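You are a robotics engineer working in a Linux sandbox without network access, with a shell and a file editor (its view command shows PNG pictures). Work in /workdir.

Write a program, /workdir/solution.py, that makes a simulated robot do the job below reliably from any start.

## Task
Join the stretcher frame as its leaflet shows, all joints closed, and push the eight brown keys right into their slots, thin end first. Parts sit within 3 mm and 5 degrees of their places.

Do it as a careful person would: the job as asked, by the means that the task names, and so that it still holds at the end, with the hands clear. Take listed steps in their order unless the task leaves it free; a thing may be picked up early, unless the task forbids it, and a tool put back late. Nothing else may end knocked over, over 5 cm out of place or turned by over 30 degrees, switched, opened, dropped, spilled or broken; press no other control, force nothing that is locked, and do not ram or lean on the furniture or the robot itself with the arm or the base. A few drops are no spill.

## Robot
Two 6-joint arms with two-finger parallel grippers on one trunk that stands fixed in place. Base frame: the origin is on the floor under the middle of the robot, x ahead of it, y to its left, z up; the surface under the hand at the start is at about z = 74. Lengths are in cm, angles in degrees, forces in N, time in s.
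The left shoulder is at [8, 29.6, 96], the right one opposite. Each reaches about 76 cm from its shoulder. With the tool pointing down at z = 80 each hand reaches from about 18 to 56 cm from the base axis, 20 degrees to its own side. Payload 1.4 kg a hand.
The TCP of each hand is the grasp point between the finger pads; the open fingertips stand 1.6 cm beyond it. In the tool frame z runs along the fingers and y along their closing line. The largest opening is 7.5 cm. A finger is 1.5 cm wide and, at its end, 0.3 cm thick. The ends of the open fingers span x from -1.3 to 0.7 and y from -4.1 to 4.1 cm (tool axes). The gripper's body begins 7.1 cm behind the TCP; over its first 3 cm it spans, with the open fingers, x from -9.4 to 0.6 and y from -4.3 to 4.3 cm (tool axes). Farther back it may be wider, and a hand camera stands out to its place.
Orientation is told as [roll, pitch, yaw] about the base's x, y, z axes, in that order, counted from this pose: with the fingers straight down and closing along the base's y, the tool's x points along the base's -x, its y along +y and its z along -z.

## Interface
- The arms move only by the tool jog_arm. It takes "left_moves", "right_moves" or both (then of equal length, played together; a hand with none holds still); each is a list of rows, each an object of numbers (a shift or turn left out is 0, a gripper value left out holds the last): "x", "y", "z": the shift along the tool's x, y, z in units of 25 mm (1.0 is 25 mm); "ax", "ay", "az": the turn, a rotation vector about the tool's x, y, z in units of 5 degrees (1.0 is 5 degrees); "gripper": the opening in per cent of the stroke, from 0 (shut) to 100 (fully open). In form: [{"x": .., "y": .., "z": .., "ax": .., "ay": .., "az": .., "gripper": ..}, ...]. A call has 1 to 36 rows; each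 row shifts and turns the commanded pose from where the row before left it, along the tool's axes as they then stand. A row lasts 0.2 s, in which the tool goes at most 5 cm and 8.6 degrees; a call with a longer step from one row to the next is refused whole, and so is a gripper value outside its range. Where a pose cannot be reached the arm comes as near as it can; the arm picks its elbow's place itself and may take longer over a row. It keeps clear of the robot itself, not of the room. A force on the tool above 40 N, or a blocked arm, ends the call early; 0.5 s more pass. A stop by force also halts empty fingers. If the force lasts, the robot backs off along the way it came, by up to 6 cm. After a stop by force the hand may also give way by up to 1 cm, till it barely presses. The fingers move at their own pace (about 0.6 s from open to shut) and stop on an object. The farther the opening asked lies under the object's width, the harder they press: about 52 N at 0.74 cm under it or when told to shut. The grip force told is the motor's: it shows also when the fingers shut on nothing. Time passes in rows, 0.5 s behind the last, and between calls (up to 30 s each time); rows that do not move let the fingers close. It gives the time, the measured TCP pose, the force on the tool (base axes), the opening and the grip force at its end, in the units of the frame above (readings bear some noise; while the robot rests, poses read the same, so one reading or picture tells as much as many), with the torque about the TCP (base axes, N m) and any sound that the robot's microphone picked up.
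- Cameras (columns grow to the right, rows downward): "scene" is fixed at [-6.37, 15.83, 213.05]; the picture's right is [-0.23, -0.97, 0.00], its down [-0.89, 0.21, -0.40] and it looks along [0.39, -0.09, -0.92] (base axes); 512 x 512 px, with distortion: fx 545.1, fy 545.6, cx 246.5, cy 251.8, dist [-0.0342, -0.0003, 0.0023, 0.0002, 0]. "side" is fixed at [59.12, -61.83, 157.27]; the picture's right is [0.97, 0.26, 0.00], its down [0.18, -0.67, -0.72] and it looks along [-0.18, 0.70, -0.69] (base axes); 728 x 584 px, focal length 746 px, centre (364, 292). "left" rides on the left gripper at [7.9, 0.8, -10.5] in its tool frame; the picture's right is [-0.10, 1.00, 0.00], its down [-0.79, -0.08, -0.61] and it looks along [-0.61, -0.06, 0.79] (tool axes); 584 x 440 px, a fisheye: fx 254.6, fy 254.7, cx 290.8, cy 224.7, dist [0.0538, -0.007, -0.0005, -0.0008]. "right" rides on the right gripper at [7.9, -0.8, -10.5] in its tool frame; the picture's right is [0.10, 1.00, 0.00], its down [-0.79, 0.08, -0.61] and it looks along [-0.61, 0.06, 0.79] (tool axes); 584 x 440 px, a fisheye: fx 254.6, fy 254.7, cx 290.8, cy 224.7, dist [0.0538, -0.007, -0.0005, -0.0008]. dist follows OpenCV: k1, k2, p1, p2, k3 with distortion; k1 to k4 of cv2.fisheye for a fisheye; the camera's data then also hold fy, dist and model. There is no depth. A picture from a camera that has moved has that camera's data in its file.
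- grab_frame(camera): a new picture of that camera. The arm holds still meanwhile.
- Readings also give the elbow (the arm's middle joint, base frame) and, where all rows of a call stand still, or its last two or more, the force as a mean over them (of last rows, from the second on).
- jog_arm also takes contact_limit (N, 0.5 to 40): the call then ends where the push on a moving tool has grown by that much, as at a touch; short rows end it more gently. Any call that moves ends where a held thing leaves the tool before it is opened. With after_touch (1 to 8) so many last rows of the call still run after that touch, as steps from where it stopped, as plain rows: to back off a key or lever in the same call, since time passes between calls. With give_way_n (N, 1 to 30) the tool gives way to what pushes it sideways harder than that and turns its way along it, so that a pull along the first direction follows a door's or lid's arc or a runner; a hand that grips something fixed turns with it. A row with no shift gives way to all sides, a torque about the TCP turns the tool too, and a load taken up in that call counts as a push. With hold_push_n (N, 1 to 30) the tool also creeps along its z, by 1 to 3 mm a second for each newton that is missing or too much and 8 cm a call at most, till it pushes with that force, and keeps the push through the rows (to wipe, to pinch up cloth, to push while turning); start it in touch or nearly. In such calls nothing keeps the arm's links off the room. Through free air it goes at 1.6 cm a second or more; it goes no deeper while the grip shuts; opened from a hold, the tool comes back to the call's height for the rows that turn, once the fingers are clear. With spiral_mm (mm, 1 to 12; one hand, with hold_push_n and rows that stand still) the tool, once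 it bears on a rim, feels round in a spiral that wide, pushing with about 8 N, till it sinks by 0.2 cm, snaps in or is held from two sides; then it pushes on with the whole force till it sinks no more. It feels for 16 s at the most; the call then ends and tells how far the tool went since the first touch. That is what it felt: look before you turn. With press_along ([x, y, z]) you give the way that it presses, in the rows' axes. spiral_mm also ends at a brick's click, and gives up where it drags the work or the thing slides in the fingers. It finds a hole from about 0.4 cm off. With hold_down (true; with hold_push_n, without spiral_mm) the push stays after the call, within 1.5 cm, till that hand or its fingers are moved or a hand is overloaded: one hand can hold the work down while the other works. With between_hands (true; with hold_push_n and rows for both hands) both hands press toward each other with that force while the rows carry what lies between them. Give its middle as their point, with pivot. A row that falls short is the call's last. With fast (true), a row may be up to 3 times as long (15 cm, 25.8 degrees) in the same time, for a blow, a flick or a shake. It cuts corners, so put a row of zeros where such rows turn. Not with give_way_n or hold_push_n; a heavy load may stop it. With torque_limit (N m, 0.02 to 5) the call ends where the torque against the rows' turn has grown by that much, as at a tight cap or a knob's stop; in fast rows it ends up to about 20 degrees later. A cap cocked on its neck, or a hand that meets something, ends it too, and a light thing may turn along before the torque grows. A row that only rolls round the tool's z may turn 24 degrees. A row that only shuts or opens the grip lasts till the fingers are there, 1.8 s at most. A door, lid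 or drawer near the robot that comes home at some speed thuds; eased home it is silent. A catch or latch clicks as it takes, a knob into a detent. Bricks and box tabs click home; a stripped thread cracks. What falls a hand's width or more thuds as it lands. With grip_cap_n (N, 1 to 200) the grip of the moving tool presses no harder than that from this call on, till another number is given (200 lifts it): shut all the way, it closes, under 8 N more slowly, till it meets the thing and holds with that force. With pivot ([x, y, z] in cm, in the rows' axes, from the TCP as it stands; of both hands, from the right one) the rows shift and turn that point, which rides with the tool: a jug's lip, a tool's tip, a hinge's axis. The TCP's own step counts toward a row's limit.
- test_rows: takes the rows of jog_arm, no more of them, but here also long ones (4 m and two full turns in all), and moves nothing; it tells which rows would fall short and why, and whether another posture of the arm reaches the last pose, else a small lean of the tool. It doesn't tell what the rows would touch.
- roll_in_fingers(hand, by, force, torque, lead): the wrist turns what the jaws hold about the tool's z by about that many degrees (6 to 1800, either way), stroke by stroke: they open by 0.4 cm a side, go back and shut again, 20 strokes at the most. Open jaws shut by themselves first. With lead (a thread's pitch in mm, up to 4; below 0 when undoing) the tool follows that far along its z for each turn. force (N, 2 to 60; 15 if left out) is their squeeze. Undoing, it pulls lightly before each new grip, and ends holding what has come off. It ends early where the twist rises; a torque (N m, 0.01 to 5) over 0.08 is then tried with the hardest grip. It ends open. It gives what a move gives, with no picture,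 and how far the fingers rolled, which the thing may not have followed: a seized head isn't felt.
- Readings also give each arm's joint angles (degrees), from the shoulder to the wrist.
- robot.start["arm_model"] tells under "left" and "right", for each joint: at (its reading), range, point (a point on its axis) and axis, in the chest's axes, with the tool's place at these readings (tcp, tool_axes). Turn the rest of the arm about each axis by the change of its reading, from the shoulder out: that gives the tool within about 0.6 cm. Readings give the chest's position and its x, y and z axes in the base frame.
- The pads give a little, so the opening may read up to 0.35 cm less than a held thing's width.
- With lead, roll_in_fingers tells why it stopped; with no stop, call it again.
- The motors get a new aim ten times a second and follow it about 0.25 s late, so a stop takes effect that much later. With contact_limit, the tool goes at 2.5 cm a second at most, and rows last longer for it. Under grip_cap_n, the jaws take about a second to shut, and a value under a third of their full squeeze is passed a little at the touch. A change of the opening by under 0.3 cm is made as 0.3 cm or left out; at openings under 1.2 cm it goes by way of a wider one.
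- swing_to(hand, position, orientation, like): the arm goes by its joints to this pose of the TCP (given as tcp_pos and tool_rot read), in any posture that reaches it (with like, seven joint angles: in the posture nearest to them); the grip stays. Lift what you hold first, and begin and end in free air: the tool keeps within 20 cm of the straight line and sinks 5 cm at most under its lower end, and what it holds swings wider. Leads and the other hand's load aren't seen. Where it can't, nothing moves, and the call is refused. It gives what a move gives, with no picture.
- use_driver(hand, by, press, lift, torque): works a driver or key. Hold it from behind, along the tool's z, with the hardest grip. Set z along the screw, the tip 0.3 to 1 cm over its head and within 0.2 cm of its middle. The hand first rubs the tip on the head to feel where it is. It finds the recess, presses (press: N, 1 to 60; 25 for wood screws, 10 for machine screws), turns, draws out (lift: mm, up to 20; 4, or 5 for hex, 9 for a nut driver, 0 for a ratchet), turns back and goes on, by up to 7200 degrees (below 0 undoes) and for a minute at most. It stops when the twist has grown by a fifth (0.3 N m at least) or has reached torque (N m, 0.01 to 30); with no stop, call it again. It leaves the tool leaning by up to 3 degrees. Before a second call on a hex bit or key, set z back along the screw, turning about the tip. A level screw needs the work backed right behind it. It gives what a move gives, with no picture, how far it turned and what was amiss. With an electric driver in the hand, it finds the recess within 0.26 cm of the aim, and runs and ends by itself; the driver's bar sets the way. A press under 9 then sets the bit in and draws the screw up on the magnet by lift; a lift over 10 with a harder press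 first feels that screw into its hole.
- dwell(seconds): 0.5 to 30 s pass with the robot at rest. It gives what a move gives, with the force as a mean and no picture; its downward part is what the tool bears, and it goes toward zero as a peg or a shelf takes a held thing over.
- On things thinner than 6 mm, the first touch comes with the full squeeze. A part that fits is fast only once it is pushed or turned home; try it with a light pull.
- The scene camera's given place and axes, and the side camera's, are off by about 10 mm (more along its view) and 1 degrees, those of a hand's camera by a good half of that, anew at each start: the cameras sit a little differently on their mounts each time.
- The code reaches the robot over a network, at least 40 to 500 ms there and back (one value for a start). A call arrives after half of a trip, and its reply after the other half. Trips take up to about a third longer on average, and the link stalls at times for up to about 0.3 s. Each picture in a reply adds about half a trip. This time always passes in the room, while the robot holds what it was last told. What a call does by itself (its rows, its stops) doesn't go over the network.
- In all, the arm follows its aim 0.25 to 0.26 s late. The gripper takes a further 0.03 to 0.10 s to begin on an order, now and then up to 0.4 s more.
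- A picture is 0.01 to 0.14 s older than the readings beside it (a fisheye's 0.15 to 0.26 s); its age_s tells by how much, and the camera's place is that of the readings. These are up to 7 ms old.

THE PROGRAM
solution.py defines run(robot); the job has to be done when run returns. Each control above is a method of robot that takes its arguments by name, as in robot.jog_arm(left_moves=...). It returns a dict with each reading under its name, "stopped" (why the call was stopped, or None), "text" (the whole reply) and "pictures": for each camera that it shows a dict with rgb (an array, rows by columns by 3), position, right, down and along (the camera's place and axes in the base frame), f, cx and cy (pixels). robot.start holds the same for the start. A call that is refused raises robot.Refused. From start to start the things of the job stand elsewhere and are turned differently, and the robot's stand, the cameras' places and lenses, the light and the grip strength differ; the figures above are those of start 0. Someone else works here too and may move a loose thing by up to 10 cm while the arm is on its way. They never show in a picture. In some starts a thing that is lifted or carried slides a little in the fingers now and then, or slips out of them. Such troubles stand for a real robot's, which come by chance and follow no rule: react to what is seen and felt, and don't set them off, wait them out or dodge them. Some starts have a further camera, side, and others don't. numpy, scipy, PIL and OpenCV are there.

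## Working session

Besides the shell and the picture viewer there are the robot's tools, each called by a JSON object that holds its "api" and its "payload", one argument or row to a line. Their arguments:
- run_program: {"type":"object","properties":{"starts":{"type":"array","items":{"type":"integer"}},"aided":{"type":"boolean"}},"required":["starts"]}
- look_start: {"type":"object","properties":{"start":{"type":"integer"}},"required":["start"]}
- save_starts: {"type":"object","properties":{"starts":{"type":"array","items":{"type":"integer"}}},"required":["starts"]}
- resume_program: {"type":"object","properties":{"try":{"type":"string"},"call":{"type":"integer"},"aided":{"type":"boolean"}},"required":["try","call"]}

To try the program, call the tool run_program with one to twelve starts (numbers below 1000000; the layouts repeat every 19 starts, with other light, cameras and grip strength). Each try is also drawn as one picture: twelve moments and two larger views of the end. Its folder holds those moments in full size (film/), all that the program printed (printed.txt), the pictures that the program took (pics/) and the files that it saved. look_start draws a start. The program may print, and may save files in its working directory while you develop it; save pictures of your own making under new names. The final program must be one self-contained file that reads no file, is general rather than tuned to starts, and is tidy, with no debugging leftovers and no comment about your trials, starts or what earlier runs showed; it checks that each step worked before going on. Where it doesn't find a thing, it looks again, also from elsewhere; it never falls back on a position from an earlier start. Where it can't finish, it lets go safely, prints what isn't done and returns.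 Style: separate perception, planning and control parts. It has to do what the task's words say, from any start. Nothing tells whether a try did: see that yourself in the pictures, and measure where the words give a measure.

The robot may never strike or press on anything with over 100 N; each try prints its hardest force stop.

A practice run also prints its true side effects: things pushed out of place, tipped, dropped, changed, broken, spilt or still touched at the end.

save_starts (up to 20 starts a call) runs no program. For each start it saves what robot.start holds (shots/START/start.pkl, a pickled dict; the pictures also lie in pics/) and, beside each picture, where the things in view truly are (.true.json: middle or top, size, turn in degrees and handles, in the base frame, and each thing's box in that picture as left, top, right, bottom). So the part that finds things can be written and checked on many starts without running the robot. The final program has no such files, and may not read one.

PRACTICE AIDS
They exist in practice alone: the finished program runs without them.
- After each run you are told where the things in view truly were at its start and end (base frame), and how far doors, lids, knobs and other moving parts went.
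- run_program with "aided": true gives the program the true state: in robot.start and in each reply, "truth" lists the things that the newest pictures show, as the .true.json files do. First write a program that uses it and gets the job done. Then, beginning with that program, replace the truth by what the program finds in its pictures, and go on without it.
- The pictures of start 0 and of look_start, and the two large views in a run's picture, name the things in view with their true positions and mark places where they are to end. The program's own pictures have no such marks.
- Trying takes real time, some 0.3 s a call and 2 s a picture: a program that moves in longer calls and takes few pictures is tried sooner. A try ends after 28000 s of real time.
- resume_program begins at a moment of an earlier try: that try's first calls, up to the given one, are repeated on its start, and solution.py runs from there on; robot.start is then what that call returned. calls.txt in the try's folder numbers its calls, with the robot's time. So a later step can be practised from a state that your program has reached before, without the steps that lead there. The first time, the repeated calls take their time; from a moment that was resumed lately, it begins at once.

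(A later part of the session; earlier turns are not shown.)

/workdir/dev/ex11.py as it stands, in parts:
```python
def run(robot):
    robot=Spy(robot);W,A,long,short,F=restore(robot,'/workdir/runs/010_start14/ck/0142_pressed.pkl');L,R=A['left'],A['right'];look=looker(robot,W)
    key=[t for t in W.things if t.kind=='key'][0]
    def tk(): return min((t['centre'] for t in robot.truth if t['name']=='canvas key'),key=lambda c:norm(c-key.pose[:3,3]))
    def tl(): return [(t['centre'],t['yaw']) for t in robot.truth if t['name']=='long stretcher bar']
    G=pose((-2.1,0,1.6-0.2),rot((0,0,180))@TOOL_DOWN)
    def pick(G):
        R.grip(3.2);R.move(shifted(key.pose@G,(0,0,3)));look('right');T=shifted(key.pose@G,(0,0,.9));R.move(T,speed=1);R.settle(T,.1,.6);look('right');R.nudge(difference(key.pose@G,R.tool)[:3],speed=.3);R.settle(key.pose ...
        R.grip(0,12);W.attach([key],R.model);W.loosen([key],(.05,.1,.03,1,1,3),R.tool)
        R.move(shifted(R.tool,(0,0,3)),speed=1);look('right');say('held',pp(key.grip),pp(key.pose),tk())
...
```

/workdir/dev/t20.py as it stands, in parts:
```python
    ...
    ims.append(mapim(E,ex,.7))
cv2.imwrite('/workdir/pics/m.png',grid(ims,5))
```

```bash
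cd /workdir; grep -v "^      #" runs/022_start14/log.txt | cut -c1-210 | head -120
```

```text
STEP 0 t=0.0 
  survey
    look 3 scene 1.7s r0:186/221 L1:161/161 S2:109/160 s3:75/83 b4:62/79 s5:69/84
STEP 3 t=8.2 L1(31.2,11.0,92)f0.0 S2(62.8,11.2,88)f0.0 s3(45.5,31.2,32)f0.0 b4(48.6,20.3,170)f0.0 s5(47.6,1.0,153)f0.0
  view [ 48.32 -20.84  75.87]
    look 5 right 0.3s r0:207/283 L1:15/15 S2:85/110 s3:75/83! b4:62/79! s5:104/129
STEP 5 t=16.0 L1(30.9,11.0,92)f0.0 S2(62.5,11.1,-92)f0.1 s3(45.3,31.1,31)f0.0 b4(48.3,20.2,170)f0.0 s5(47.3,0.9,-27)f0.2
  view [ 47.91 -20.86  75.87]
    look 7 right 0.3s r0:182/208 L1:15/15! S2:62/62 s3:75/83! b4:14/14 s5:107/108
STEP 7 t=18.8 L1(30.9,11.0,92)f0.0 S2(62.5,11.1,88)f0.8 s3(45.2,31.1,31)f0.0 b4(48.2,20.2,170)f0.0 s5(47.2,0.9,-27)f0.4
  view [ 47.86 -20.87  75.87]
    look 9 right 0.2s r0:257/315 L1:15/15! S2:62/64 s3:75/83! b4:14/14! s5:107/108!
STEP 9 t=26.3 L1(30.8,10.9,92)f0.0 S2(62.4,11.0,88)f0.8 s3(45.2,31.1,31)f0.0 b4(48.2,20.1,170)f0.0 s5(47.2,0.9,-27)f0.4
  view [46.77 14.81 75.7 ]
    look 12 left 0.4s r0:118/119 L1:174/192 S2:193/197 s3:31/35 b4:128/131 s5:164/176
STEP 12 t=37.5 L1(30.6,10.8,-88)f2.0 S2(62.3,11.0,88)f2.8 s3(44.9,30.9,32)f0.0 b4(47.9,20.0,170)f0.0 s5(47.1,0.8,-27)f1.2
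  view [46.56 14.7  75.7 ]
    look 14 left 0.4s r0:144/147 L1:185/205 S2:226/226 s3:164/169 b4:114/128 s5:129/139
STEP 14 t=42.6 L1(30.7,10.8,-88)f2.0 S2(62.3,11.0,88)f3.8 s3(45.0,30.9,32)f0.2 b4(48.0,20.0,170)f0.0 s5(47.1,0.8,-27)f2.2
  view [46.6  14.68 75.7 ]
    look 16 left 0.2s r0:144/147! L1:159/159 S2:265/265 s3:73/73 b4:150/153 s5:80/80
STEP 16 t=47.4 L1(30.7,10.8,-88)f2.0 S2(62.3,10.9,88)f5.8 s3(45.0,30.9,32)f0.4 b4(48.0,20.0,170)f0.0 s5(47.1,0.7,-27)f2.2
  view [44.16 32.24 75.76] [-0.52  0.85  0.  ]
    look 18 left 0.3s r0:19/25 L1:159/159! S2:37/37 s3:184/192 b4:97/97 s5:75/75 k8:3/7! k11:4/7 k13:4/9!
STEP 18 t=52.5 L1(30.6,10.7,-88)f2.0 S2(62.2,10.9,88)f6.8 s3(44.9,30.8,32)f2.4 b4(47.9,19.9,170)f0.0 s5(47.0,0.7,-27)f4.2
  survey
    look 20 scene 0.2s r0:192/228 L1:161/203 S2:109/160 s3:75/83 b4:62/79 s5:70/87
STEP 20 t=56.8 L1(30.6,10.7,-88)f2.0 S2(62.2,10.9,88)f6.8 s3(44.9,30.8,32)f2.4 b4(47.9,19.9,170)f0.0 s5(47.0,0.7,-27)f4.2
 bring L1[30.63 10.66 75.70|-0.0 0.0 -87.7]
  take L1[30.63 10.66 75.70|-0.0 0.0 -87.7] left hold(at0.1 flip0 p0 sk0)
    look 22 left 0.2s r0:20/20 L1:162/164 S2:140/141 s3:75/83! b4:135/141 s5:144/148
    look 27 left 0.2s r0:21/22 L1:105/113 S2:91/92 s3:75/83! b4:64/70 s5:117/119
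      held L1 [30.69 10.64 76.24|-0.3 0.1 -87.9] grip [0.11 0.01 0.31|179.6 -0.1 -179.9] T[31.1, 9.9, 76.2] 92.0
    look 29 left 0.2s r0:21/22! L1:67/121 S2:122/122 s3:147/155 b4:127/127 s5:32/32
      held L1 [27.81 23.61 76.82|0.9 -6.5 -90.3] grip [0.04 -0.04 0.51|-179.6 5.8 -179.5] T[28.3, 20.5, 75.7] 90.0
  lay left [27.85 24.00 75.70|0.0 0.0 -90.0]
SETBACK 32 stopped in row 3 (left hand): the force on the tool changed by as much as was asked; the commanded pose now lies on the row's line, as far along as the tool got ['join', 'g', 'bring', 'g', 'lay', 'st
  put_down left
    look 34 left 0.2s r0:127/129 L1:77/121 S2:36/37 s3:147/155! b4:127/127! s5:229/235
      held L1 [33.59 -3.75 76.70|0.7 -5.4 -90.7] grip [-0.05 -0.05 0.63|-179.1 10.8 -179.1] T[34.0, -6.7, 75.7] 90.0
  lay left [33.45 -3.60 75.70|0.0 0.0 -90.0]
SETBACK 39 left hand out of reach, approached as far as the arm can ['recover', 'g', 'put_down', 'g', 'lay', 'let_go', 'grip', 'send']
    look 42 left 0.4s r0:90/91 S2:56/57 s3:147/155! b4:127/127! s5:232/236 LOST L1
STEP 42 t=96.0 S2(62.3,10.9,88)f8.0 s3(45.0,30.9,32)f3.4 b4(48.0,20.0,170)f0.0 s5(47.1,0.7,-27)f8.0
  view [33.53 -3.88 74.  ]
    look 44 left 0.6s r0:140/193 L1:281/282 S2:135/136 s3:43/48 b4:110/114 s5:106/106
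STEP 44 t=100.7 L1(33.6,-6.1,-90)f0.3 S2(62.3,10.9,88)f8.0 s3(45.0,30.9,32)f3.6 b4(48.0,20.0,170)f0.0 s5(47.1,0.7,-27)f8.0
 bring L1[33.55 -6.06 75.70|0.0 -0.0 -89.6]
  take L1[33.55 -6.06 75.70|0.0 -0.0 -89.6] left hold(at0.1 flip0 p0 sk0)
    look 46 left 0.2s r0:176/178 L1:166/166 S2:87/87 s3:43/48! b4:110/114! s5:206/216
    look 52 left 0.2s r0:159/163 L1:108/108 S2:8/8 s3:43/48! b4:110/114! s5:145/148
      held L1 [33.47 -6.11 76.37|0.0 0.1 -89.7] grip [0.21 0.01 0.41|-180.0 0.1 179.9] T[33.8, -7.0, 76.4] 90.0
    look 54 left 0.2s r0:159/163! L1:101/109 S2:117/119 s3:147/154 b4:124/125 s5:32/32
      held L1 [27.65 23.78 77.19|-0.5 -0.1 -89.7] grip [0.21 0.01 0.40|180.0 0.1 179.9] T[28.1, 23.0, 77.2] 90.0
  lay left [27.85 24.00 75.70|0.0 0.0 -90.0]
    look 60 left 0.2s r0:159/163! L1:149/162 S2:143/143 s3:139/141 b4:134/136 s5:31/32
STEP 60 t=125.6 L1(28.0,24.0,-90)f0.3 S2(62.3,10.9,88)f8.0 s3(45.0,30.9,31)f5.6 b4(48.0,20.0,170)f0.0 s5(47.1,0.7,-27)f8.0
 bring S2[62.27 10.91 75.70|-0.0 -0.0 88.0]
 bring s3[44.99 30.87 75.70|-0.0 -0.0 31.5]
  take s3[44.99 30.87 75.70|-0.0 -0.0 31.5] left hold(at0.1 flip0 p0 sk0)
    look 62 left 0.2s r0:159/163! L1:92/108 S2:192/192 s3:182/183 b4:221/225 s5:31/32!
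    look 70 left 0.2s r0:159/163! L1:35/35 S2:156/156 s3:115/161 b4:240/242 s5:31/32!
      held s3 [44.93 30.88 76.04|0.6 -1.4 31.0] grip [0.19 0.00 0.89|-179.3 1.2 -179.4] T[45.3, 30.0, 75.7] 121.0
    look 72 left 0.2s r0:159/163! L1:166/193 S2:11/11 s3:158/160 b4:240/242! s5:31/32!
      held s3 [55.80 39.10 77.00|-0.1 0.9 -89.6] grip [0.23 0.02 1.19|-179.6 -0.3 -179.6] T[56.1, 38.2, 76.9] 0.0
  lay left [55.85 39.33 75.70|0.0 0.0 -90.0]
    look 79 left 0.2s r0:159/163! L1:188/215 S2:11/11 s3:185/185 b4:12/12 s5:31/32!
STEP 79 t=156.5 L1(28.0,24.0,-90)f4.8 S2(62.3,10.9,88)f8.0 s3(55.7,39.4,-90)f5.6 b4(48.0,20.0,170)f0.0 s5(47.1,0.7,-27)f8.0
 bring S2[62.27 10.90 75.70|-0.0 -0.0 88.0]
 bring b4[48.01 19.96 75.70|0.0 0.0 169.9]
  take b4[48.01 19.96 75.70|0.0 0.0 169.9] left hold(at-0.1 flip1 p0 sk0)
    look 81 left 0.4s r0:153/158 L1:188/215! S2:133/133 s3:152/153 b4:175/176 s5:186/189 k8:8/14 k11:7/14!
    look 87 left 0.4s r0:133/134 L1:188/215! S2:70/71 s3:125/128 b4:130/133 s5:192/194 k8:6/15! k11:4/17!
      held b4 [47.93 19.87 76.34|0.2 -0.7 169.5] grip [0.11 0.01 0.39|180.0 0.8 0.4] T[48.3, 19.1, 76.4] -101.0
    look 89 left 0.2s r0:133/134! L1:149/164 S2:232/240 s3:125/128! b4:127/135 s5:192/194! k8:6/15! k11:4/17!
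      held b4 [55.71 17.90 77.22|0.1 0.0 -90.2] grip [0.12 0.01 0.41|180.0 1.1 0.4] T[56.0, 17.2, 77.3] 0.0
  lay left [55.85 17.87 75.70|0.0 0.0 -90.0]
    look 95 left 0.2s r0:133/134! L1:178/194 S2:232/234 s3:39/41 b4:177/179 s5:192/194! k8:6/15! k11:4/17!
STEP 95 t=183.2 L1(28.0,24.0,-90)f8.0 S2(62.3,10.9,88)f8.0 s3(55.8,39.4,-90)f5.9 b4(55.8,18.0,-90)f0.0 s5(47.1,0.7,-27)f8.0
 bring S2[62.28 10.89 75.70|-0.0 -0.0 87.9]
  take S2[62.28 10.89 75.70|-0.0 -0.0 87.9] left hold(at0.1 flip0 p-12 sk-15)
    look 97 left 0.2s r0:133/134! L1:17/20 S2:250/280 s3:39/41! b4:99/106 s5:108/111 k8:6/15! k11:4/17!
    look 102 left 0.1s r0:133/134! L1:17/20! S2:104/108 s3:39/41! b4:118/124 s5:23/25 k8:6/15! k11:4/17!
      held S2 [61.93 11.03 76.24|-14.9 -0.1 87.3] grip [0.13 -0.02 1.02|179.0 12.0 -179.7] T[62.1, 10.2, 76.3] -93.0
    look 104 left 0.2s r0:133/134! L1:240/255 S2:101/109 s3:39/41! b4:188/197 s5:23/25! k8:6/15! k11:4/17!
      held S2 [50.43 23.91 80.49|-0.9 -0.8 90.1] grip [0.13 -0.02 1.00|178.9 12.3 -179.7] T[50.7, 23.0, 80.5] -90.0
  lay left [50.25 24.00 75.70|0.0 0.0 90.0]
    look 111 left 0.2s r0:133/134! L1:240/254 S2:174/174 s3:14/14 b4:183/186 s5:23/25! k8:6/15! k11:4/17!
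STEP 111 t=207.3 L1(28.0,24.0,-90)f8.0 S2(50.4,24.0,90)f7.9 s3(55.8,39.4,-90)f5.9 b4(55.8,18.0,-90)f0.0 s5(47.1,0.7,-27)f8.0
 bring s3[55.81 39.42 75.70|0.0 0.0 -90.1]
  take s3[55.81 39.42 75.70|0.0 0.0 -90.1] left hold(at-0.1 flip1 p-12 sk0)
    look 113 left 0.1s r0:133/134! L1:77/92 S2:173/173 s3:172/178 b4:183/186! s5:23/25! k8:6/15! k11:4/17!
    look 115 left 0.1s r0:133/134! L1:64/73 S2:166/166 s3:173/184 b4:183/186! s5:23/25! k8:6/15! k11:4/17!
    look 123 left 0.1s r0:133/134! L1:28/34 S2:173/178 s3:154/166 b4:183/186! s5:23/25! k8:6/15! k11:4/17!
      held s3 [55.90 39.34 76.76|0.9 -0.3 -90.3] grip [-0.26 0.00 0.38|-179.6 11.9 0.3] T[56.1, 38.4, 76.7] 0.0
    look 125 left 0.2s r0:133/134! L1:73/73 S2:179/184 s3:158/165 b4:51/51 s5:46/48 k11:4/17!
      held s3 [39.36 42.33 79.47|0.4 0.7 -179.5] grip [-0.26 0.01 0.37|-179.6 11.8 0.3] T[39.8, 41.5, 79.4] -90.0 misfit [-0.1   2.68  0.61]
  lay left [39.22 42.42 75.70|0.0 0.0 179.9]
    look 132 left 0.3s r0:8/9 L1:94/98 S2:216/221 s3:171/184 b4:37/37 s5:49/52 k8:5/10! k11:4/17!
STEP 132 t=237.6 s3[-0.03  2.87  0.22] L1[-0.06  5.58  0.13] keys 
  slide s3[39.17 42.40 75.70|-0.0 0.0 -179.9] left hold(at-0.1 flip1 p0 sk0) c0.0 0.05
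  take s3[39.17 42.40 75.70|-0.0 0.0 -179.9] left hold(at-0.1 flip1 p0 sk0)
    look 134 left 0.3s r0:14/14 L1:147/185 S2:212/216 s3:184/185 b4:37/37 s5:58/60 k8:4/8! k11:4/17!
    look 141 left 0.2s r0:14/14! L1:146/185 S2:145/145 s3:132/146 b4:33/33 s5:18/19 k8:4/8! k11:4/17!
      held s3 [39.17 42.37 75.71|0.5 -0.3 179.6] grip [0.20 -0.00 0.29|-179.4 0.6 0.2] T[39.6, 41.5, 75.7] -90.0 misfit [-0.04  2.86 -0.23]
    look 144 left 0.2s r0:14/14! L1:136/177 S2:145/147 s3:134/146 b4:34/34 s5:14/15 k8:4/8! k11:4/17!
      held s3 [39.40 42.45 75.75|0.2 -0.0 179.8] grip [0.21 -0.01 0.30|-179.3 0.7 0.2] T[39.8, 41.6, 75.8] -90.0 misfit [0.11 2.66 0.06]
    look 148 left 0.2s r0:14/14! L1:143/174 S2:147/147 s3:132/146 b4:34/34 s5:11/12 k8:4/8! k11:4/17!
      held s3 [39.48 42.40 75.76|-0.0 -0.2 179.7] grip [0.22 -0.01 0.31|-179.2 0.7 0.2] T[39.9, 41.6, 75.7] -90.0 misfit [0.11 2.67 0.09]
    look 152 left 0.2s r0:14/14! L1:53/55 S2:156/157 s3:131/146 b4:40/40 s5:11/12! k8:4/8! k11:4/17!
      held s3 [41.06 42.34 75.75|-0.1 -0.1 179.9] grip [0.21 -0.01 0.31|-179.2 0.8 0.2] T[41.5, 41.6, 75.8] -90.0 misfit [-0.26  2.17  1.8 ]
SETBACK 155 a tenon does not go in ['join', 'slide', 'g', 'slide']
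  put_down left
    look 159 left 0.2s r0:14/14! L1:145/184 S2:222/226 s3:185/186 b4:38/38 s5:48/48 k8:4/8! k11:4/17!
STEP 159 t=265.3 s3[-0.58  3.01  1.68] L1[-0.8   6.18  1.94] keys 
  slide s3[40.21 42.22 75.70|0.0 0.0 179.8] left hold(at-0.1 flip1 p0 sk0) c0.0 0.05
  take s3[40.21 42.22 75.70|0.0 0.0 179.8] left hold(at-0.1 flip1 p0 sk0)
    look 161 left 0.2s r0:8/8 L1:148/206 S2:229/231 s3:185/186 b4:37/37 s5:49/51 k8:4/8! k11:4/17!
    look 168 left 0.2s r0:8/8! L1:104/112 S2:153/154 s3:134/146 b4:37/37 s5:13/14 k8:4/8! k11:4/17!
      held s3 [40.21 42.27 75.70|0.4 -0.3 179.5] grip [0.18 0.00 0.31|-179.5 0.6 0.2] T[40.6, 41.4, 75.7] -90.0 misfit [-0.53  3.02  1.47]
```

```bash
cd /workdir && awk '/#2[3-9] |#3[0-9] |#4[01] /' runs/022_start14/log.txt | cut -c1-330; awk '/#14[0-9] |#15[0-9] /' runs/022_start14/log.txt | cut -c1-200; grep -A300 "^STEP 159" runs/022_start14/log.txt | grep "held\|STEP\|SETBACK" | cut -c1-200 | head -40
```

```text
      #23 l n=4 t=68.9 p=[30.59, 9.1, 79.55] r=[0.7, -1.9, -87.3] F=[0.6, -0.3, 0.6] w=4.81 g=0.0 
      #24 l n=8 t=71.4 p=[30.59, 9.08, 76.0] r=[1.0, -2.2, -87.2] F=[0.3, 0.3, 2.0] w=4.81 g=0.0 
      #25 l n=2 t=72.7 p=[30.64, 9.09, 75.97] r=[1.1, -2.0, -87.2] F=[0.6, -1.3, 1.1] w=3.17 g=55.1 
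      #26 l n=3 t=74.0 p=[30.61, 9.03, 76.56] r=[1.0, -2.0, -87.3] F=[0.1, 0.4, -2.7] w=3.17 g=54.8 
      #28 l n=9 t=77.1 p=[28.08, 22.48, 77.2] r=[1.9, -2.0, -89.0] F=[0.6, -2.9, 1.1] w=3.19 g=54.9 
      #30 l n=5 t=79.2 p=[27.99, 22.4, 77.14] r=[0.6, 3.0, -88.8] F=[-1.1, -0.4, 7.9] w=3.19 g=54.7 
      #31 l n=1 t=80.1 p=[28.01, 22.49, 77.12] r=[0.9, 3.5, -88.6] F=[-1.6, -3.6, 10.3] w=3.19 g=55.1 
      #32 l n=3 t=81.4 p=[28.02, 22.44, 77.13] r=[0.9, 3.8, -88.5] F=[-0.1, -2.3, 7.1] w=3.17 g=55.1 EVENT ["stopped in row 3 (left hand): the force on the tool changed by as much as was asked; the commanded pose now lies on the row's line, as far along as the tool got"]
      #33 l n=15 t=85.4 p=[33.21, -5.33, 77.48] r=[0.5, 3.0, -89.2] F=[-2.1, 2.8, 1.4] w=3.17 g=55.0 
      #35 l n=4 t=87.4 p=[33.07, -5.55, 77.5] r=[-0.3, 7.3, -88.7] F=[-1.8, 4.0, 0.3] w=3.19 g=55.0 
      #36 l n=1 t=88.3 p=[33.11, -5.46, 77.47] r=[0.2, 7.9, -88.5] F=[-2.4, 2.4, 2.2] w=3.19 g=54.8 
      #37 l n=3 t=89.6 p=[33.15, -5.32, 77.3] r=[0.7, 8.3, -88.2] F=[1.9, -6.9, 16.6] w=3.19 g=54.2 
      #38 l n=2 t=90.7 p=[33.03, -5.13, 77.03] r=[0.4, 9.2, -88.3] F=[0.4, -5.1, 21.1] w=3.19 g=54.5 
      #39 l n=2 t=93.0 p=[33.15, -5.48, 77.52] r=[0.9, 8.5, -88.3] F=[0.1, 0.2, -0.5] w=4.48 g=0.2 EVENT ["left hand out of reach, approached as far as the arm can: row 1 (row 1: the arm can't take that pose from this posture; short by 0.0 cm and 3.0 degrees)"]
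      #40 l n=2 t=94.3 p=[33.1, -5.34, 77.38] r=[0.7, 8.7, -88.3] F=[-0.1, 0.6, -1.1] w=5.28 g=0.0 
      #41 l n=5 t=96.0 p=[32.78, -4.75, 78.57] r=[0.7, 8.7, -88.4] F=[-1.0, 0.3, -1.1] w=5.28 g=0.0 
      #140 l n=2 t=248.2 p=[39.65, 41.9, 75.79] r=[0.7, -1.8, 0.5] F=[0.8, 0.1, -0.2] w=3.15 g=54.9 
      #142 l n=1 t=249.6 p=[39.97, 41.89, 75.93] r=[1.1, -2.1, 0.4] F=[-2.1, -0.9, 0.2] w=3.15 g=55.1 
      #143 l n=1 t=250.5 p=[39.9, 41.98, 75.83] r=[1.1, -2.3, 0.8] F=[1.9, 0.1, 2.1] w=3.15 g=55.1 
      #145 l n=1 t=251.8 p=[39.92, 41.85, 75.84] r=[1.3, -2.2, 0.6] F=[1.0, 1.6, -0.3] w=3.15 g=55.1 
      #146 l n=1 t=252.7 p=[40.0, 41.81, 75.81] r=[1.4, -2.1, 0.6] F=[-1.6, -0.1, 0.0] w=3.15 g=55.3 
      #147 l n=1 t=253.6 p=[39.98, 41.9, 75.82] r=[1.3, -2.1, 0.7] F=[0.6, -0.6, 0.7] w=3.15 g=54.8 
      #149 l n=6 t=256.0 p=[41.57, 41.82, 75.79] r=[1.3, -2.3, 0.8] F=[-2.6, 0.0, 0.8] w=3.15 g=54.5 
      #150 l n=1 t=256.9 p=[41.58, 41.82, 75.81] r=[1.3, -2.3, 0.8] F=[-2.0, -0.3, 0.4] w=3.15 g=55.0 
      #151 l n=1 t=257.8 p=[41.62, 41.72, 75.86] r=[1.4, -2.5, 0.7] F=[2.6, 1.2, 4.0] w=3.15 g=55.1 
      #153 l n=3 t=259.5 p=[40.79, 41.77, 75.88] r=[1.5, -2.8, 0.9] F=[3.1, 0.4, 3.3] w=3.15 g=54.7 
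      #154 l n=1 t=260.4 p=[40.7, 41.71, 75.9] r=[1.5, -2.9, 0.9] F=[3.0, 0.2, 4.3] w=3.15 g=55.3 
      #155 l n=1 t=261.4 p=[40.65, 41.75, 75.83] r=[1.2, -2.7, 0.7] F=[-0.9, -0.5, 2.2] w=3.15 g=54.8 
      #156 l n=1 t=262.3 p=[40.67, 41.73, 75.81] r=[1.1, -2.5, 0.7] F=[-1.5, -0.3, 0.7] w=3.15 g=54.5 
      #157 l n=2 t=263.4 p=[40.7, 41.71, 75.78] r=[0.9, -2.5, 0.5] F=[-0.1, -0.6, 0.6] w=3.95 g=0.1 
      #158 l n=6 t=265.3 p=[40.79, 41.61, 80.06] r=[0.5, -3.4, 0.5] F=[-1.3, -0.2, -0.4] w=3.95 g=0.1 
STEP 159 t=265.3 s3[-0.58  3.01  1.68] L1[-0.8   6.18  1.94] keys 
      held s3 [40.21 42.27 75.70|0.4 -0.3 179.5] grip [0.18 0.00 0.31|-179.5 0.6 0.2] T[40.6, 41.4, 75.7] -90.0 misfit [-0.53  3.02  1.47]
      held s3 [40.66 42.88 75.74|0.0 -0.1 178.1] grip [0.18 -0.00 0.32|-179.5 0.7 0.2] T[41.1, 42.0, 75.8] -92.0 misfit [ 0.16  2.57 -0.09]
      held s3 [40.62 42.84 75.74|-0.1 -0.2 178.1] grip [0.19 -0.01 0.33|-179.4 0.8 0.3] T[41.0, 42.0, 75.8] -92.0 misfit [0.14 2.72 0.06]
      held s3 [42.28 42.60 75.76|0.1 -0.2 178.2] grip [0.19 -0.01 0.33|-179.4 0.8 0.3] T[42.6, 41.8, 75.8] -92.0 misfit [-0.34  2.22  1.93]
SETBACK 183 a tenon does not go in ['join', 'slide', 'g', 'slide']
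STEP 186 t=293.5 s3[-0.62  3.19  1.86] keys 
      held s3 [41.34 42.50 75.73|0.4 -0.4 177.9] grip [0.02 -0.00 0.23|-179.5 0.2 0.2] T[41.7, 41.6, 75.7] -92.0 misfit [-0.62  3.14  1.7 ]
      held s3 [41.99 43.07 75.71|0.0 -0.2 176.1] grip [0.01 -0.00 0.23|-179.6 0.2 0.2] T[42.3, 42.2, 75.7] -94.0 misfit [ 0.03  2.56 -0.09]
      held s3 [41.93 43.05 75.72|-0.0 -0.1 176.1] grip [0.01 -0.00 0.23|-179.6 0.3 0.2] T[42.3, 42.2, 75.8] -94.0 misfit [ 0.01  2.59 -0.14]
      held s3 [43.35 43.07 75.73|-0.2 -0.0 176.0] grip [0.02 -0.00 0.24|-179.6 0.3 0.2] T[43.7, 42.2, 75.8] -94.0 misfit [-0.14  2.27  1.34]
SETBACK 210 a tenon does not go in ['join', 'slide', 'g', 'slide']
STEP 213 t=321.1 s3[-0.5   3.2   1.36] keys 
      held s3 [42.64 42.87 76.20|0.1 0.0 175.7] grip [0.08 0.00 0.35|-179.7 0.0 0.1] T[43.0, 42.0, 76.2] -94.0
      held s3 [36.36 -9.83 77.33|-1.2 -0.2 30.1] grip [0.08 0.00 0.33|-179.9 -0.2 0.1] T[36.7, -10.7, 77.4] 120.0
STEP 230 t=346.7 L1(28.0,24.0,-90)f8.0 S2(52.3,24.0,85)f8.0 s3(36.2,-9.7,30)f5.9 b4(55.8,18.0,-90)f0.0 s5(47.1,0.7,-27)f8.0
      held S2 [52.41 24.03 76.30|-0.8 -0.2 84.4] grip [4.62 0.02 0.45|180.0 -0.1 -179.8] T[52.7, 23.2, 76.3] -95.0
      held S2 [50.20 23.95 76.94|-0.4 -0.4 89.3] grip [4.62 0.03 0.45|180.0 -0.0 -179.7] T[50.5, 23.1, 76.9] -91.0
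STEP 250 t=375.9 L1(28.0,24.0,-90)f8.0 S2(50.3,23.9,90)f8.0 s3(36.2,-9.7,30)f5.9 b4(55.8,18.0,-90)f0.0 s5(47.1,0.7,-27)f8.0
      held s3 [36.37 -9.82 76.62|-0.7 -0.4 30.0] grip [0.12 0.01 0.59|180.0 0.2 0.0] T[36.7, -10.6, 76.7] 120.0
      held s3 [39.54 41.84 79.43|0.5 1.1 179.4] grip [0.11 0.01 0.61|-179.8 0.3 0.1] T[39.9, 41.0, 79.4] -91.0 misfit [-0.35  2.28 -0.92]
STEP 272 t=414.4 s3[-0.04  2.79  0.33] L1[ 0.21  5.48 -0.33] keys 
      held s3 [39.01 42.26 75.70|0.3 -0.3 -179.4] grip [0.16 -0.00 0.33|-179.6 0.2 0.1] T[39.4, 41.4, 75.7] -89.0 misfit [0.03 2.8  0.29]
      held s3 [39.09 42.29 75.69|0.3 -0.4 -179.4] grip [0.16 -0.01 0.33|-179.6 0.4 0.1] T[39.5, 41.5, 75.7] -89.0 misfit [0.07 2.72 0.25]
      held s3 [39.43 42.27 75.78|-0.1 0.2 -179.8] grip [0.17 -0.01 0.34|-179.5 0.5 0.1] T[39.8, 41.4, 75.8] -90.0 misfit [ 0.08  2.39 -0.17]
      held s3 [40.80 42.36 75.78|0.0 0.1 -179.6] grip [0.17 -0.01 0.34|-179.4 0.5 0.1] T[41.2, 41.5, 75.8] -89.0 misfit [-0.16  2.25  1.85]
SETBACK 297 a tenon does not go in ['join', 'slide', 'g', 'slide']
STEP 301 t=443.3 s3[-0.36  3.02  2.19] L1[-0.61  6.13  1.5 ] keys 
      held s3 [40.07 42.41 75.69|0.3 -0.4 -179.6] grip [0.07 0.00 0.38|-179.6 0.1 0.3] T[40.4, 41.6, 75.7] -90.0 misfit [-0.24  3.01  1.91]
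      held s3 [40.43 42.67 75.74|0.2 -0.0 178.6] grip [0.08 -0.00 0.39|-179.4 0.3 0.3] T[40.8, 41.8, 75.8] -91.0 misfit [0.04 2.72 0.28]
      held s3 [40.71 42.71 75.73|-0.2 -0.0 178.0] grip [0.08 -0.01 0.40|-179.3 0.4 0.4] T[41.1, 41.9, 75.8] -92.0 misfit [ 0.16  2.4  -0.46]
      held s3 [42.10 42.65 75.76|-0.1 0.0 178.5] grip [0.08 -0.01 0.40|-179.3 0.4 0.4] T[42.4, 41.8, 75.8] -91.0 misfit [-0.25  2.26  1.9 ]
SETBACK 325 a tenon does not go in ['join', 'slide', 'g', 'slide']
STEP 329 t=471.1 s3[-0.41  2.9   2.06] L1[-1.4   6.77  3.42] keys 
      held s3 [41.47 42.65 75.69|0.1 -0.4 178.5] grip [0.11 0.00 0.49|-179.8 0.1 0.0] T[41.8, 41.8, 75.7] -91.0 misfit [-0.35  2.91  1.97]
      held s3 [41.83 42.92 75.73|0.1 -0.1 176.4] grip [0.11 0.00 0.50|-179.7 0.3 0.1] T[42.2, 42.0, 75.8] -94.0 misfit [-0.05  2.61 -0.09]
      held s3 [41.96 43.03 75.74|0.1 -0.1 176.3] grip [0.12 -0.00 0.51|-179.7 0.4 0.1] T[42.3, 42.1, 75.8] -94.0 misfit [ 0.06  2.51 -0.1 ]
      held s3 [43.38 43.02 75.69|-0.4 -0.1 176.3] grip [0.12 0.00 0.50|-179.6 0.6 0.1] T[43.7, 42.2, 75.8] -94.0 misfit [-0.05  2.09  1.27]
SETBACK 352 a tenon does not go in ['join', 'slide', 'g', 'slide']
STEP 356 t=497.7 s3[-0.3   3.07  1.59] keys 
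```

```bash
cd /workdir && cat dev/mont.py; cat > dev/m.py <<'EOF'
import sys,glob,cv2,numpy as np
# m.py run cols scale n1 n2 ... [crop=x0,y0,x1,y1] -> pics/m.png (fit pictures)
run=glob.glob('/workdir/runs/'+sys.argv[1])[0];cols=int(sys.argv[2]);sc=float(sys.argv[3]);ims=[];crop=None
args=sys.argv[4:]
if args[-1].startswith('crop='): crop=list(map(int,args.pop()[5:].split(',')))
for n in args:
    im=cv2.imread(glob.glob(f'{run}/fit/{int(n):03d}_*')[0])
    if crop: im=im[2*crop[1]:2*crop[3],2*crop[0]:2*crop[2]]
    im=cv2.resize(im,None,fx=sc,fy=sc,interpolation=cv2.INTER_AREA if sc<1 else cv2.INTER_CUBIC);cv2.putText(im,n,(5,20),0,.7,(0,255,255),2);ims.append(im)
H=max(i.shape[0] for i in ims);W=max(i.shape[1] for i in ims)
ims=[cv2.copyMakeBorder(i,0,H-i.shape[0],0,W-i.shape[1],0) for i in ims]
while len(ims)%cols: ims.append(np.zeros_like(ims[0]))
cv2.imwrite('/workdir/pics/m.png',np.vstack([np.hstack(ims[i:i+cols]) for i in range(0,len(ims),cols)]))
EOF
python3 dev/m.py 022_start14 2 .7 27 29 148 152
```

```text
import sys,cv2,numpy as np
# usage: mont.py out cols scale files...
out,cols,sc=sys.argv[1],int(sys.argv[2]),float(sys.argv[3])
ims=[]
for f in sys.argv[4:]:
    im=cv2.imread(f); im=cv2.resize(im,None,fx=sc,fy=sc,interpolation=cv2.INTER_CUBIC if sc>1 else cv2.INTER_AREA)
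    cv2.putText(im,f.split('/')[-1][:-4],(3,14),0,0.5,(0,255,255),1); ims.append(im)
H=max(i.shape[0] for i in ims);W=max(i.shape[1] for i in ims)
ims=[cv2.copyMakeBorder(i,0,H-i.shape[0],0,W-i.shape[1],0) for i in ims]
while len(ims)%cols: ims.append(np.zeros_like(ims[0]))
cv2.imwrite(out,np.vstack([np.hstack(ims[i:i+cols]) for i in range(0,len(ims),cols)]))
```

View /workdir/pics/m.png

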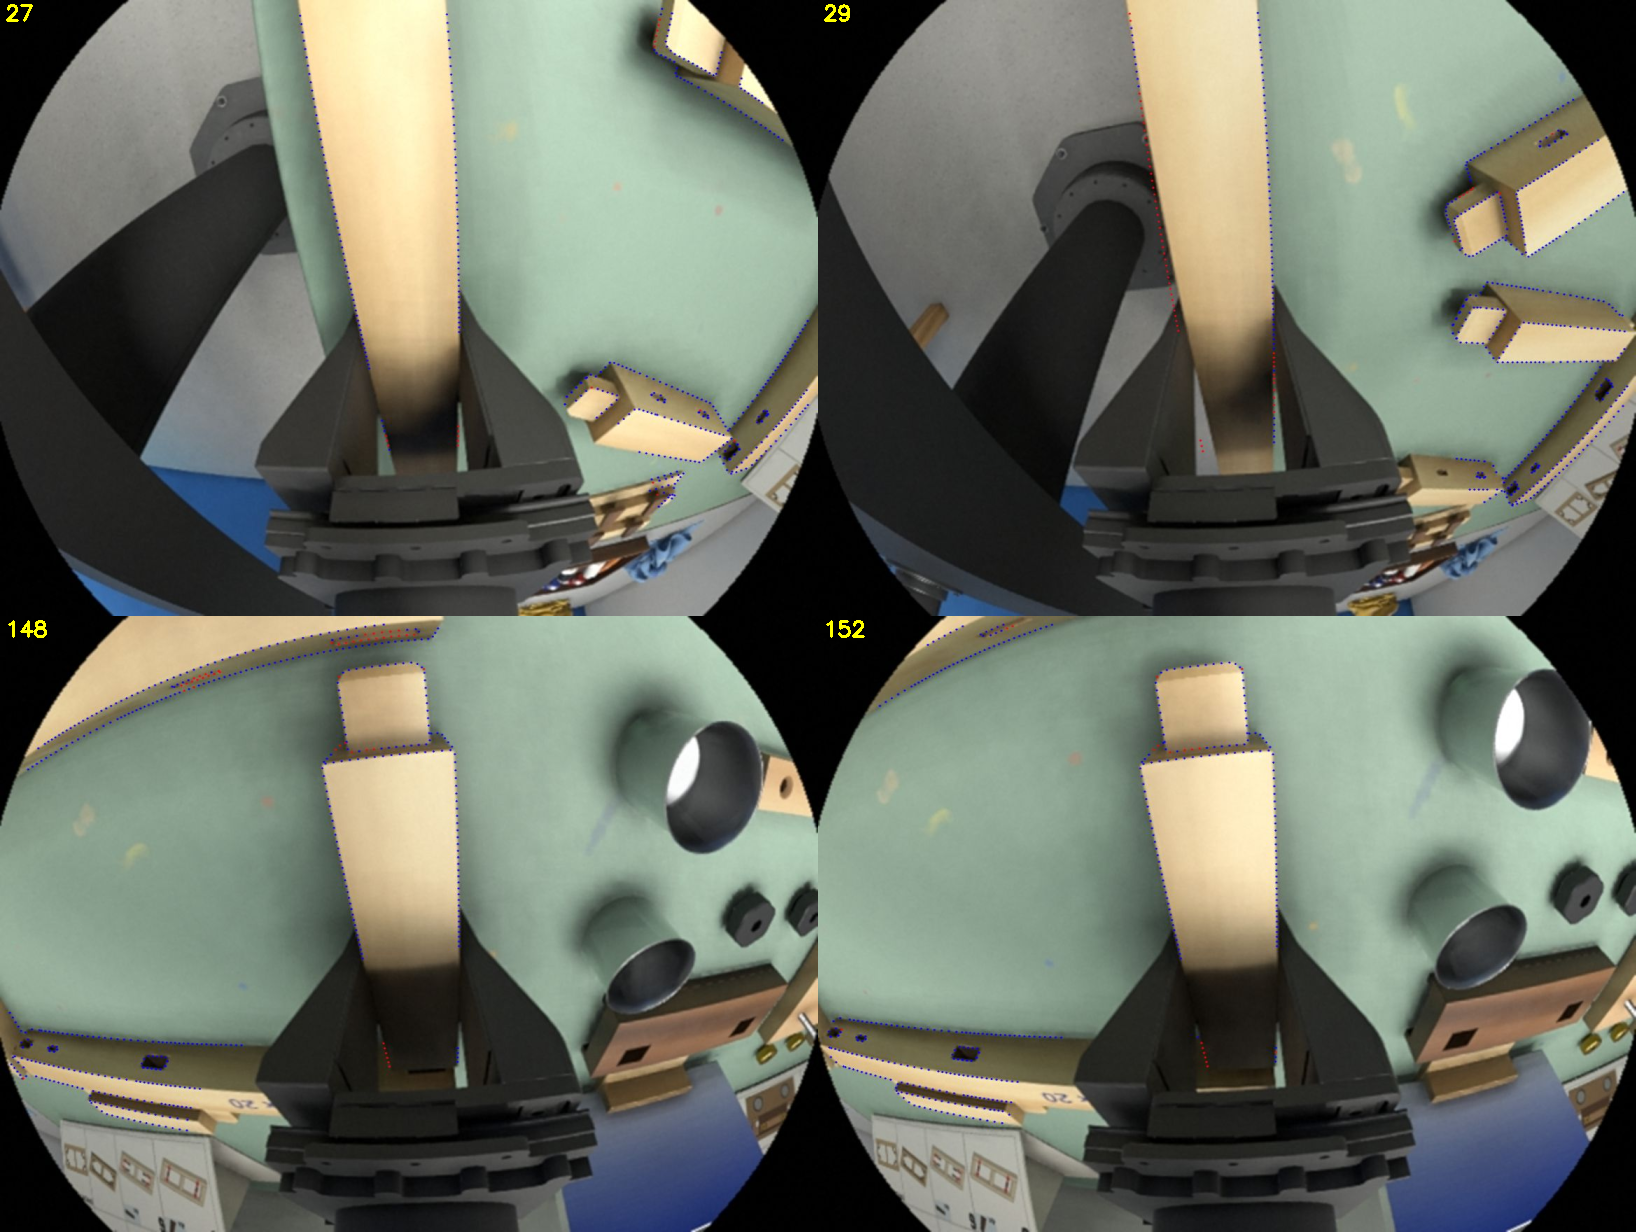

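```bash
cd /workdir && cat dev/ex5.py dev/ex6.py | cut -c1-260; ls runs | head -14 | paste -sd' '; grep -h "rel" runs/00[678]_start14/log.txt | cut -c1-160 | head -50
```

```text
def down(p,yaw,lean=(0,0,0)): return pose(p,rot(lean)@rot((0,0,yaw))@TOOL_DOWN)
def run(robot):
    robot=Spy(robot);W=World(robot.start);A={h:Arm(robot,W,h) for h in HANDS};L,R=A['left'],A['right']
    SH=dict(long=long_shape(),short=short_shape(3.2,1),brace=short_shape(2.6,0),key=key_shape(),rack=rack_shape())
    for t in robot.start['truth']:
        k,p=true_pose(t)
        if k: W.add(Thing(k,SH[k],p),(.1,.1,.003,.02,.02,.5))
    for h in HANDS: say(W.calibrate_mount(h,robot.start['pictures'][h]))
    def look(h,fix=True):
        t=time.time();pic=robot.grab_frame(camera=h)['pictures'][h];v,bad=W.observe(h,pic)
        for b in bad:
            if fix and not b.holder and b.kind!='key' and b.share<.2 and b.shown>40:
                c=[p for k,p in map(true_pose,robot.truth) if k==b.kind and all(norm(p[:2,3]-o.pose[:2,3])>1.5 for o in W.things if o is not b and o.kind==k)]
                if c: W.put(b,min(c,key=lambda p:norm(p[:2,3]-b.pose[:2,3])),(.1,.1,.003,.02,.02,.7));say('REFOUND',b.kind,pp(b.pose));v,bad=W.observe(h,pic);break
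        dump(v,f'{robot.n:03d}_{h}')
        say(f'look {robot.n} {h}',[(t.kind[0],t.matched,t.shown) for t in W.things if t.shown and t.kind!='key'],'bad',[b.kind for b in bad],f'{time.time()-t:.1f}s')
    for h in HANDS: W.observe(h,robot.start['pictures'][h])
    L.move(down((30,40,92),0))
    for p,y in(((40,-12,86),-40),((42,-5,85),80),((38,0,84),10),((44,-10,83),40)): R.move(down(p,y));look('right')
    R.move(down((30,-25,92),0))
    for p,y in(((42,25,86),50),((40,15,84),-20),((42,10,85),-90),((35,5,84),-60)): L.move(down(p,y));look('left')
    L.move(down((30,30,92),0))
    long,short=W.things[1],W.things[2];say(pp(long.pose),pp(short.pose))
    if abs(wrap(yaw_of(short.pose)))>90 and short.pose[0,3]<1e9: F=flat(0,0,0,180) if abs(wrap(yaw_of(short.pose)-20))>100 else np.eye(4)
    else: F=np.eye(4)
    G=F@pose((-1.5,0,0.3),TOOL_DOWN)
    R.move(shifted(short.pose@G,(0,0,8)));look('right');say(pp(short.pose))
    R.grip(5.0);R.move(shifted(short.pose@G,(0,0,4)));look('right');R.move(short.pose@G,speed=1.5);R.settle(short.pose@G);say('err',difference(R.tool,short.pose@G));look('right')
    R.grip(0);W.attach([short],R.model);W.loosen([short],(.1,.15,.05,.5,.5,1),R.tool);look('right');say(pp(short.pose),pp(short.grip))
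    def goal(gap,z=0): return long.pose@flat(CORNER_AT*np.sign(-long.pose[1,0]),1.6+6.8+gap,z,90)@F
    def rel(): return pp(inverse(goal(0)@F)@short.pose@F)
    R.move(shifted(R.tool,(0,0,5)),speed=1.5);look('right')
    R.move(goal(3.2,5)@inverse(short.grip),goal(3.2,.5)@inverse(short.grip),speed=1.5);look('right');say(rel())
    for i in range(2):
        T=goal(2.6,.03)@inverse(short.grip);R.move(T,speed=.5);R.settle(T);look('right');say('rel',rel(),pp(short.grip))
    checkpoint(robot,'aim',(W,A,long,short,F))
    d=-(goal(0)@F)[:3,0]
    for i in range(8):
        R.nudge(d*.4);W.loosen([long],(.2,.2,0,0,0,1));W.loosen([short],(.05,.02,.05,.2,.5,.2),R.tool);look('right');say('rel',rel(),'long',pp(long.pose))
    checkpoint(robot,'in',(W,A,long,short,F))
def run(robot):
    robot=Spy(robot);W,A,long,short,F=restore(robot,'/workdir/runs/007_start14/ck/0057_in.pkl');L,R=A['left'],A['right'];look=looker(robot,W)
    def goal(gap,z=0): return long.pose@flat(CORNER_AT*np.sign(-long.pose[1,0]),1.6+6.8+gap,z,90)@F
    def rel(): return pp(inverse(goal(0)@F)@short.pose@F)
    d=-(goal(0)@F)[:3,0]
    for s in (.3,.3,.3,-.4,-.4,-.4,-.4,.8,.8):
        R.nudge(d*s);W.loosen([long],(.3,.1,0,0,0,1));W.loosen([short],(.05,.02,.05,.2,.5,.2),R.tool);look('right');say('rel',rel(),'long',pp(long.pose))
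    R.grip(5.5);W.detach([short]);W.loosen([short],(.1,.1,.05,.5,.5,1));W.rest([short]);R.move(shifted(R.tool,(0,0,5)));look('right');say('rel',rel())
    checkpoint(robot,'out',(W,A,long,short,F))
    keys=[t for t in W.things if t.kind=='key']
    for k in keys: say(pp(k.pose))
002_start14 003_start14 004_start14 005_start0 005_start14 006_start14 007_start14 008_start14 009_start14 010_start14 011_start14 012_start14 013_start14 014_start22
rel [2.60 -0.07 0.01 | 0.1 -0.0 -0.1] [-1.59 0.10 0.09 | -179.9 0.1 179.8]
rel [2.63 -0.05 0.03 | 0.1 -0.1 -0.1] [-1.59 0.10 0.09 | -179.9 0.1 179.8]
rel [2.37 -0.16 -0.01 | 0.1 -0.1 0.0] long [31.04 10.00 75.70 | -0.0 0.0 -88.1]
rel [2.07 -0.13 -0.01 | -0.0 -0.2 0.1] long [31.04 10.00 75.70 | -0.0 0.0 -88.1]
rel [1.56 -0.23 -0.01 | -0.1 -0.0 0.1] long [31.05 9.99 75.70 | -0.0 0.0 -88.1]
rel [1.13 -0.26 -0.02 | -0.2 -0.0 0.0] long [31.04 10.00 75.70 | -0.0 0.0 -88.1]
rel [0.76 -0.22 -0.02 | -0.3 -0.0 -0.0] long [31.04 10.00 75.70 | -0.0 0.0 -88.1]
rel [0.28 -0.29 -0.03 | -0.4 0.1 0.0] long [31.07 10.00 75.70 | -0.0 0.0 -88.2]
rel [-0.06 -0.28 -0.01 | -0.3 -0.0 0.1] long [31.02 10.00 75.70 | -0.0 0.0 -88.1]
rel [-0.45 -0.24 -0.02 | -0.4 -0.1 0.1] long [31.02 10.00 75.70 | -0.0 0.0 -88.1]
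rel [2.70 0.01 0.03 | -0.0 -0.1 0.1] [-1.61 -0.01 0.21 | -180.0 0.1 179.7]
rel [2.65 -0.01 0.03 | 0.1 -0.1 0.1] [-1.61 -0.01 0.21 | -179.9 0.1 179.7]
rel [2.20 -0.13 0.01 | 0.1 0.2 -0.1] long [31.06 10.01 75.70 | -0.0 0.0 -88.1]
rel [2.00 -0.11 0.01 | 0.2 0.1 -0.1] long [30.99 9.99 75.70 | -0.0 0.0 -88.2]
rel [1.86 -0.00 0.01 | 0.3 0.0 0.2] long [30.91 9.93 75.70 | -0.0 0.0 -88.5]
rel [1.42 -0.01 0.02 | 0.2 0.2 0.1] long [30.90 9.93 75.70 | -0.0 0.0 -88.5]
rel [0.98 -0.01 -0.00 | 0.3 0.3 0.1] long [30.92 9.93 75.70 | -0.0 0.0 -88.6]
rel [0.58 -0.00 -0.02 | 0.3 0.3 0.1] long [30.90 9.92 75.70 | -0.0 0.0 -88.5]
rel [0.23 -0.00 0.01 | 0.3 0.2 0.2] long [30.89 9.92 75.70 | -0.0 0.0 -88.6]
rel [0.03 0.04 0.01 | 0.4 0.4 0.4] long [30.82 9.92 75.70 | -0.0 0.0 -88.8]
rel [0.03 0.12 -0.02 | 0.3 0.4 0.9] long [30.63 9.91 75.70 | -0.0 0.0 -89.2]
rel [0.05 0.20 0.00 | 0.4 0.3 1.4] long [30.48 9.88 75.70 | -0.0 0.0 -89.8]
rel [0.05 0.26 0.01 | 0.3 0.4 1.8] long [30.31 9.89 75.70 | -0.0 0.0 -90.3]
rel [0.07 0.24 0.01 | 0.3 0.4 1.7] long [30.38 9.94 75.70 | -0.0 0.0 -90.1]
rel [0.13 0.21 0.02 | 0.2 0.4 1.4] long [30.55 10.00 75.70 | -0.0 0.0 -89.7]
rel [0.33 0.16 0.04 | 0.3 0.1 1.0] long [30.65 10.05 75.70 | -0.0 0.0 -89.4]
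rel [0.65 0.16 0.04 | 0.2 0.3 1.0] long [30.67 10.05 75.70 | -0.0 0.0 -89.3]
rel [0.23 0.08 0.04 | 0.4 0.1 0.7] long [30.63 10.06 75.70 | -0.0 0.0 -89.2]
rel [0.05 0.24 0.00 | 0.4 0.3 1.7] long [30.28 9.97 75.70 | -0.0 0.0 -90.3]
rel [0.05 0.23 0.01 | -0.0 -0.0 1.7]
```

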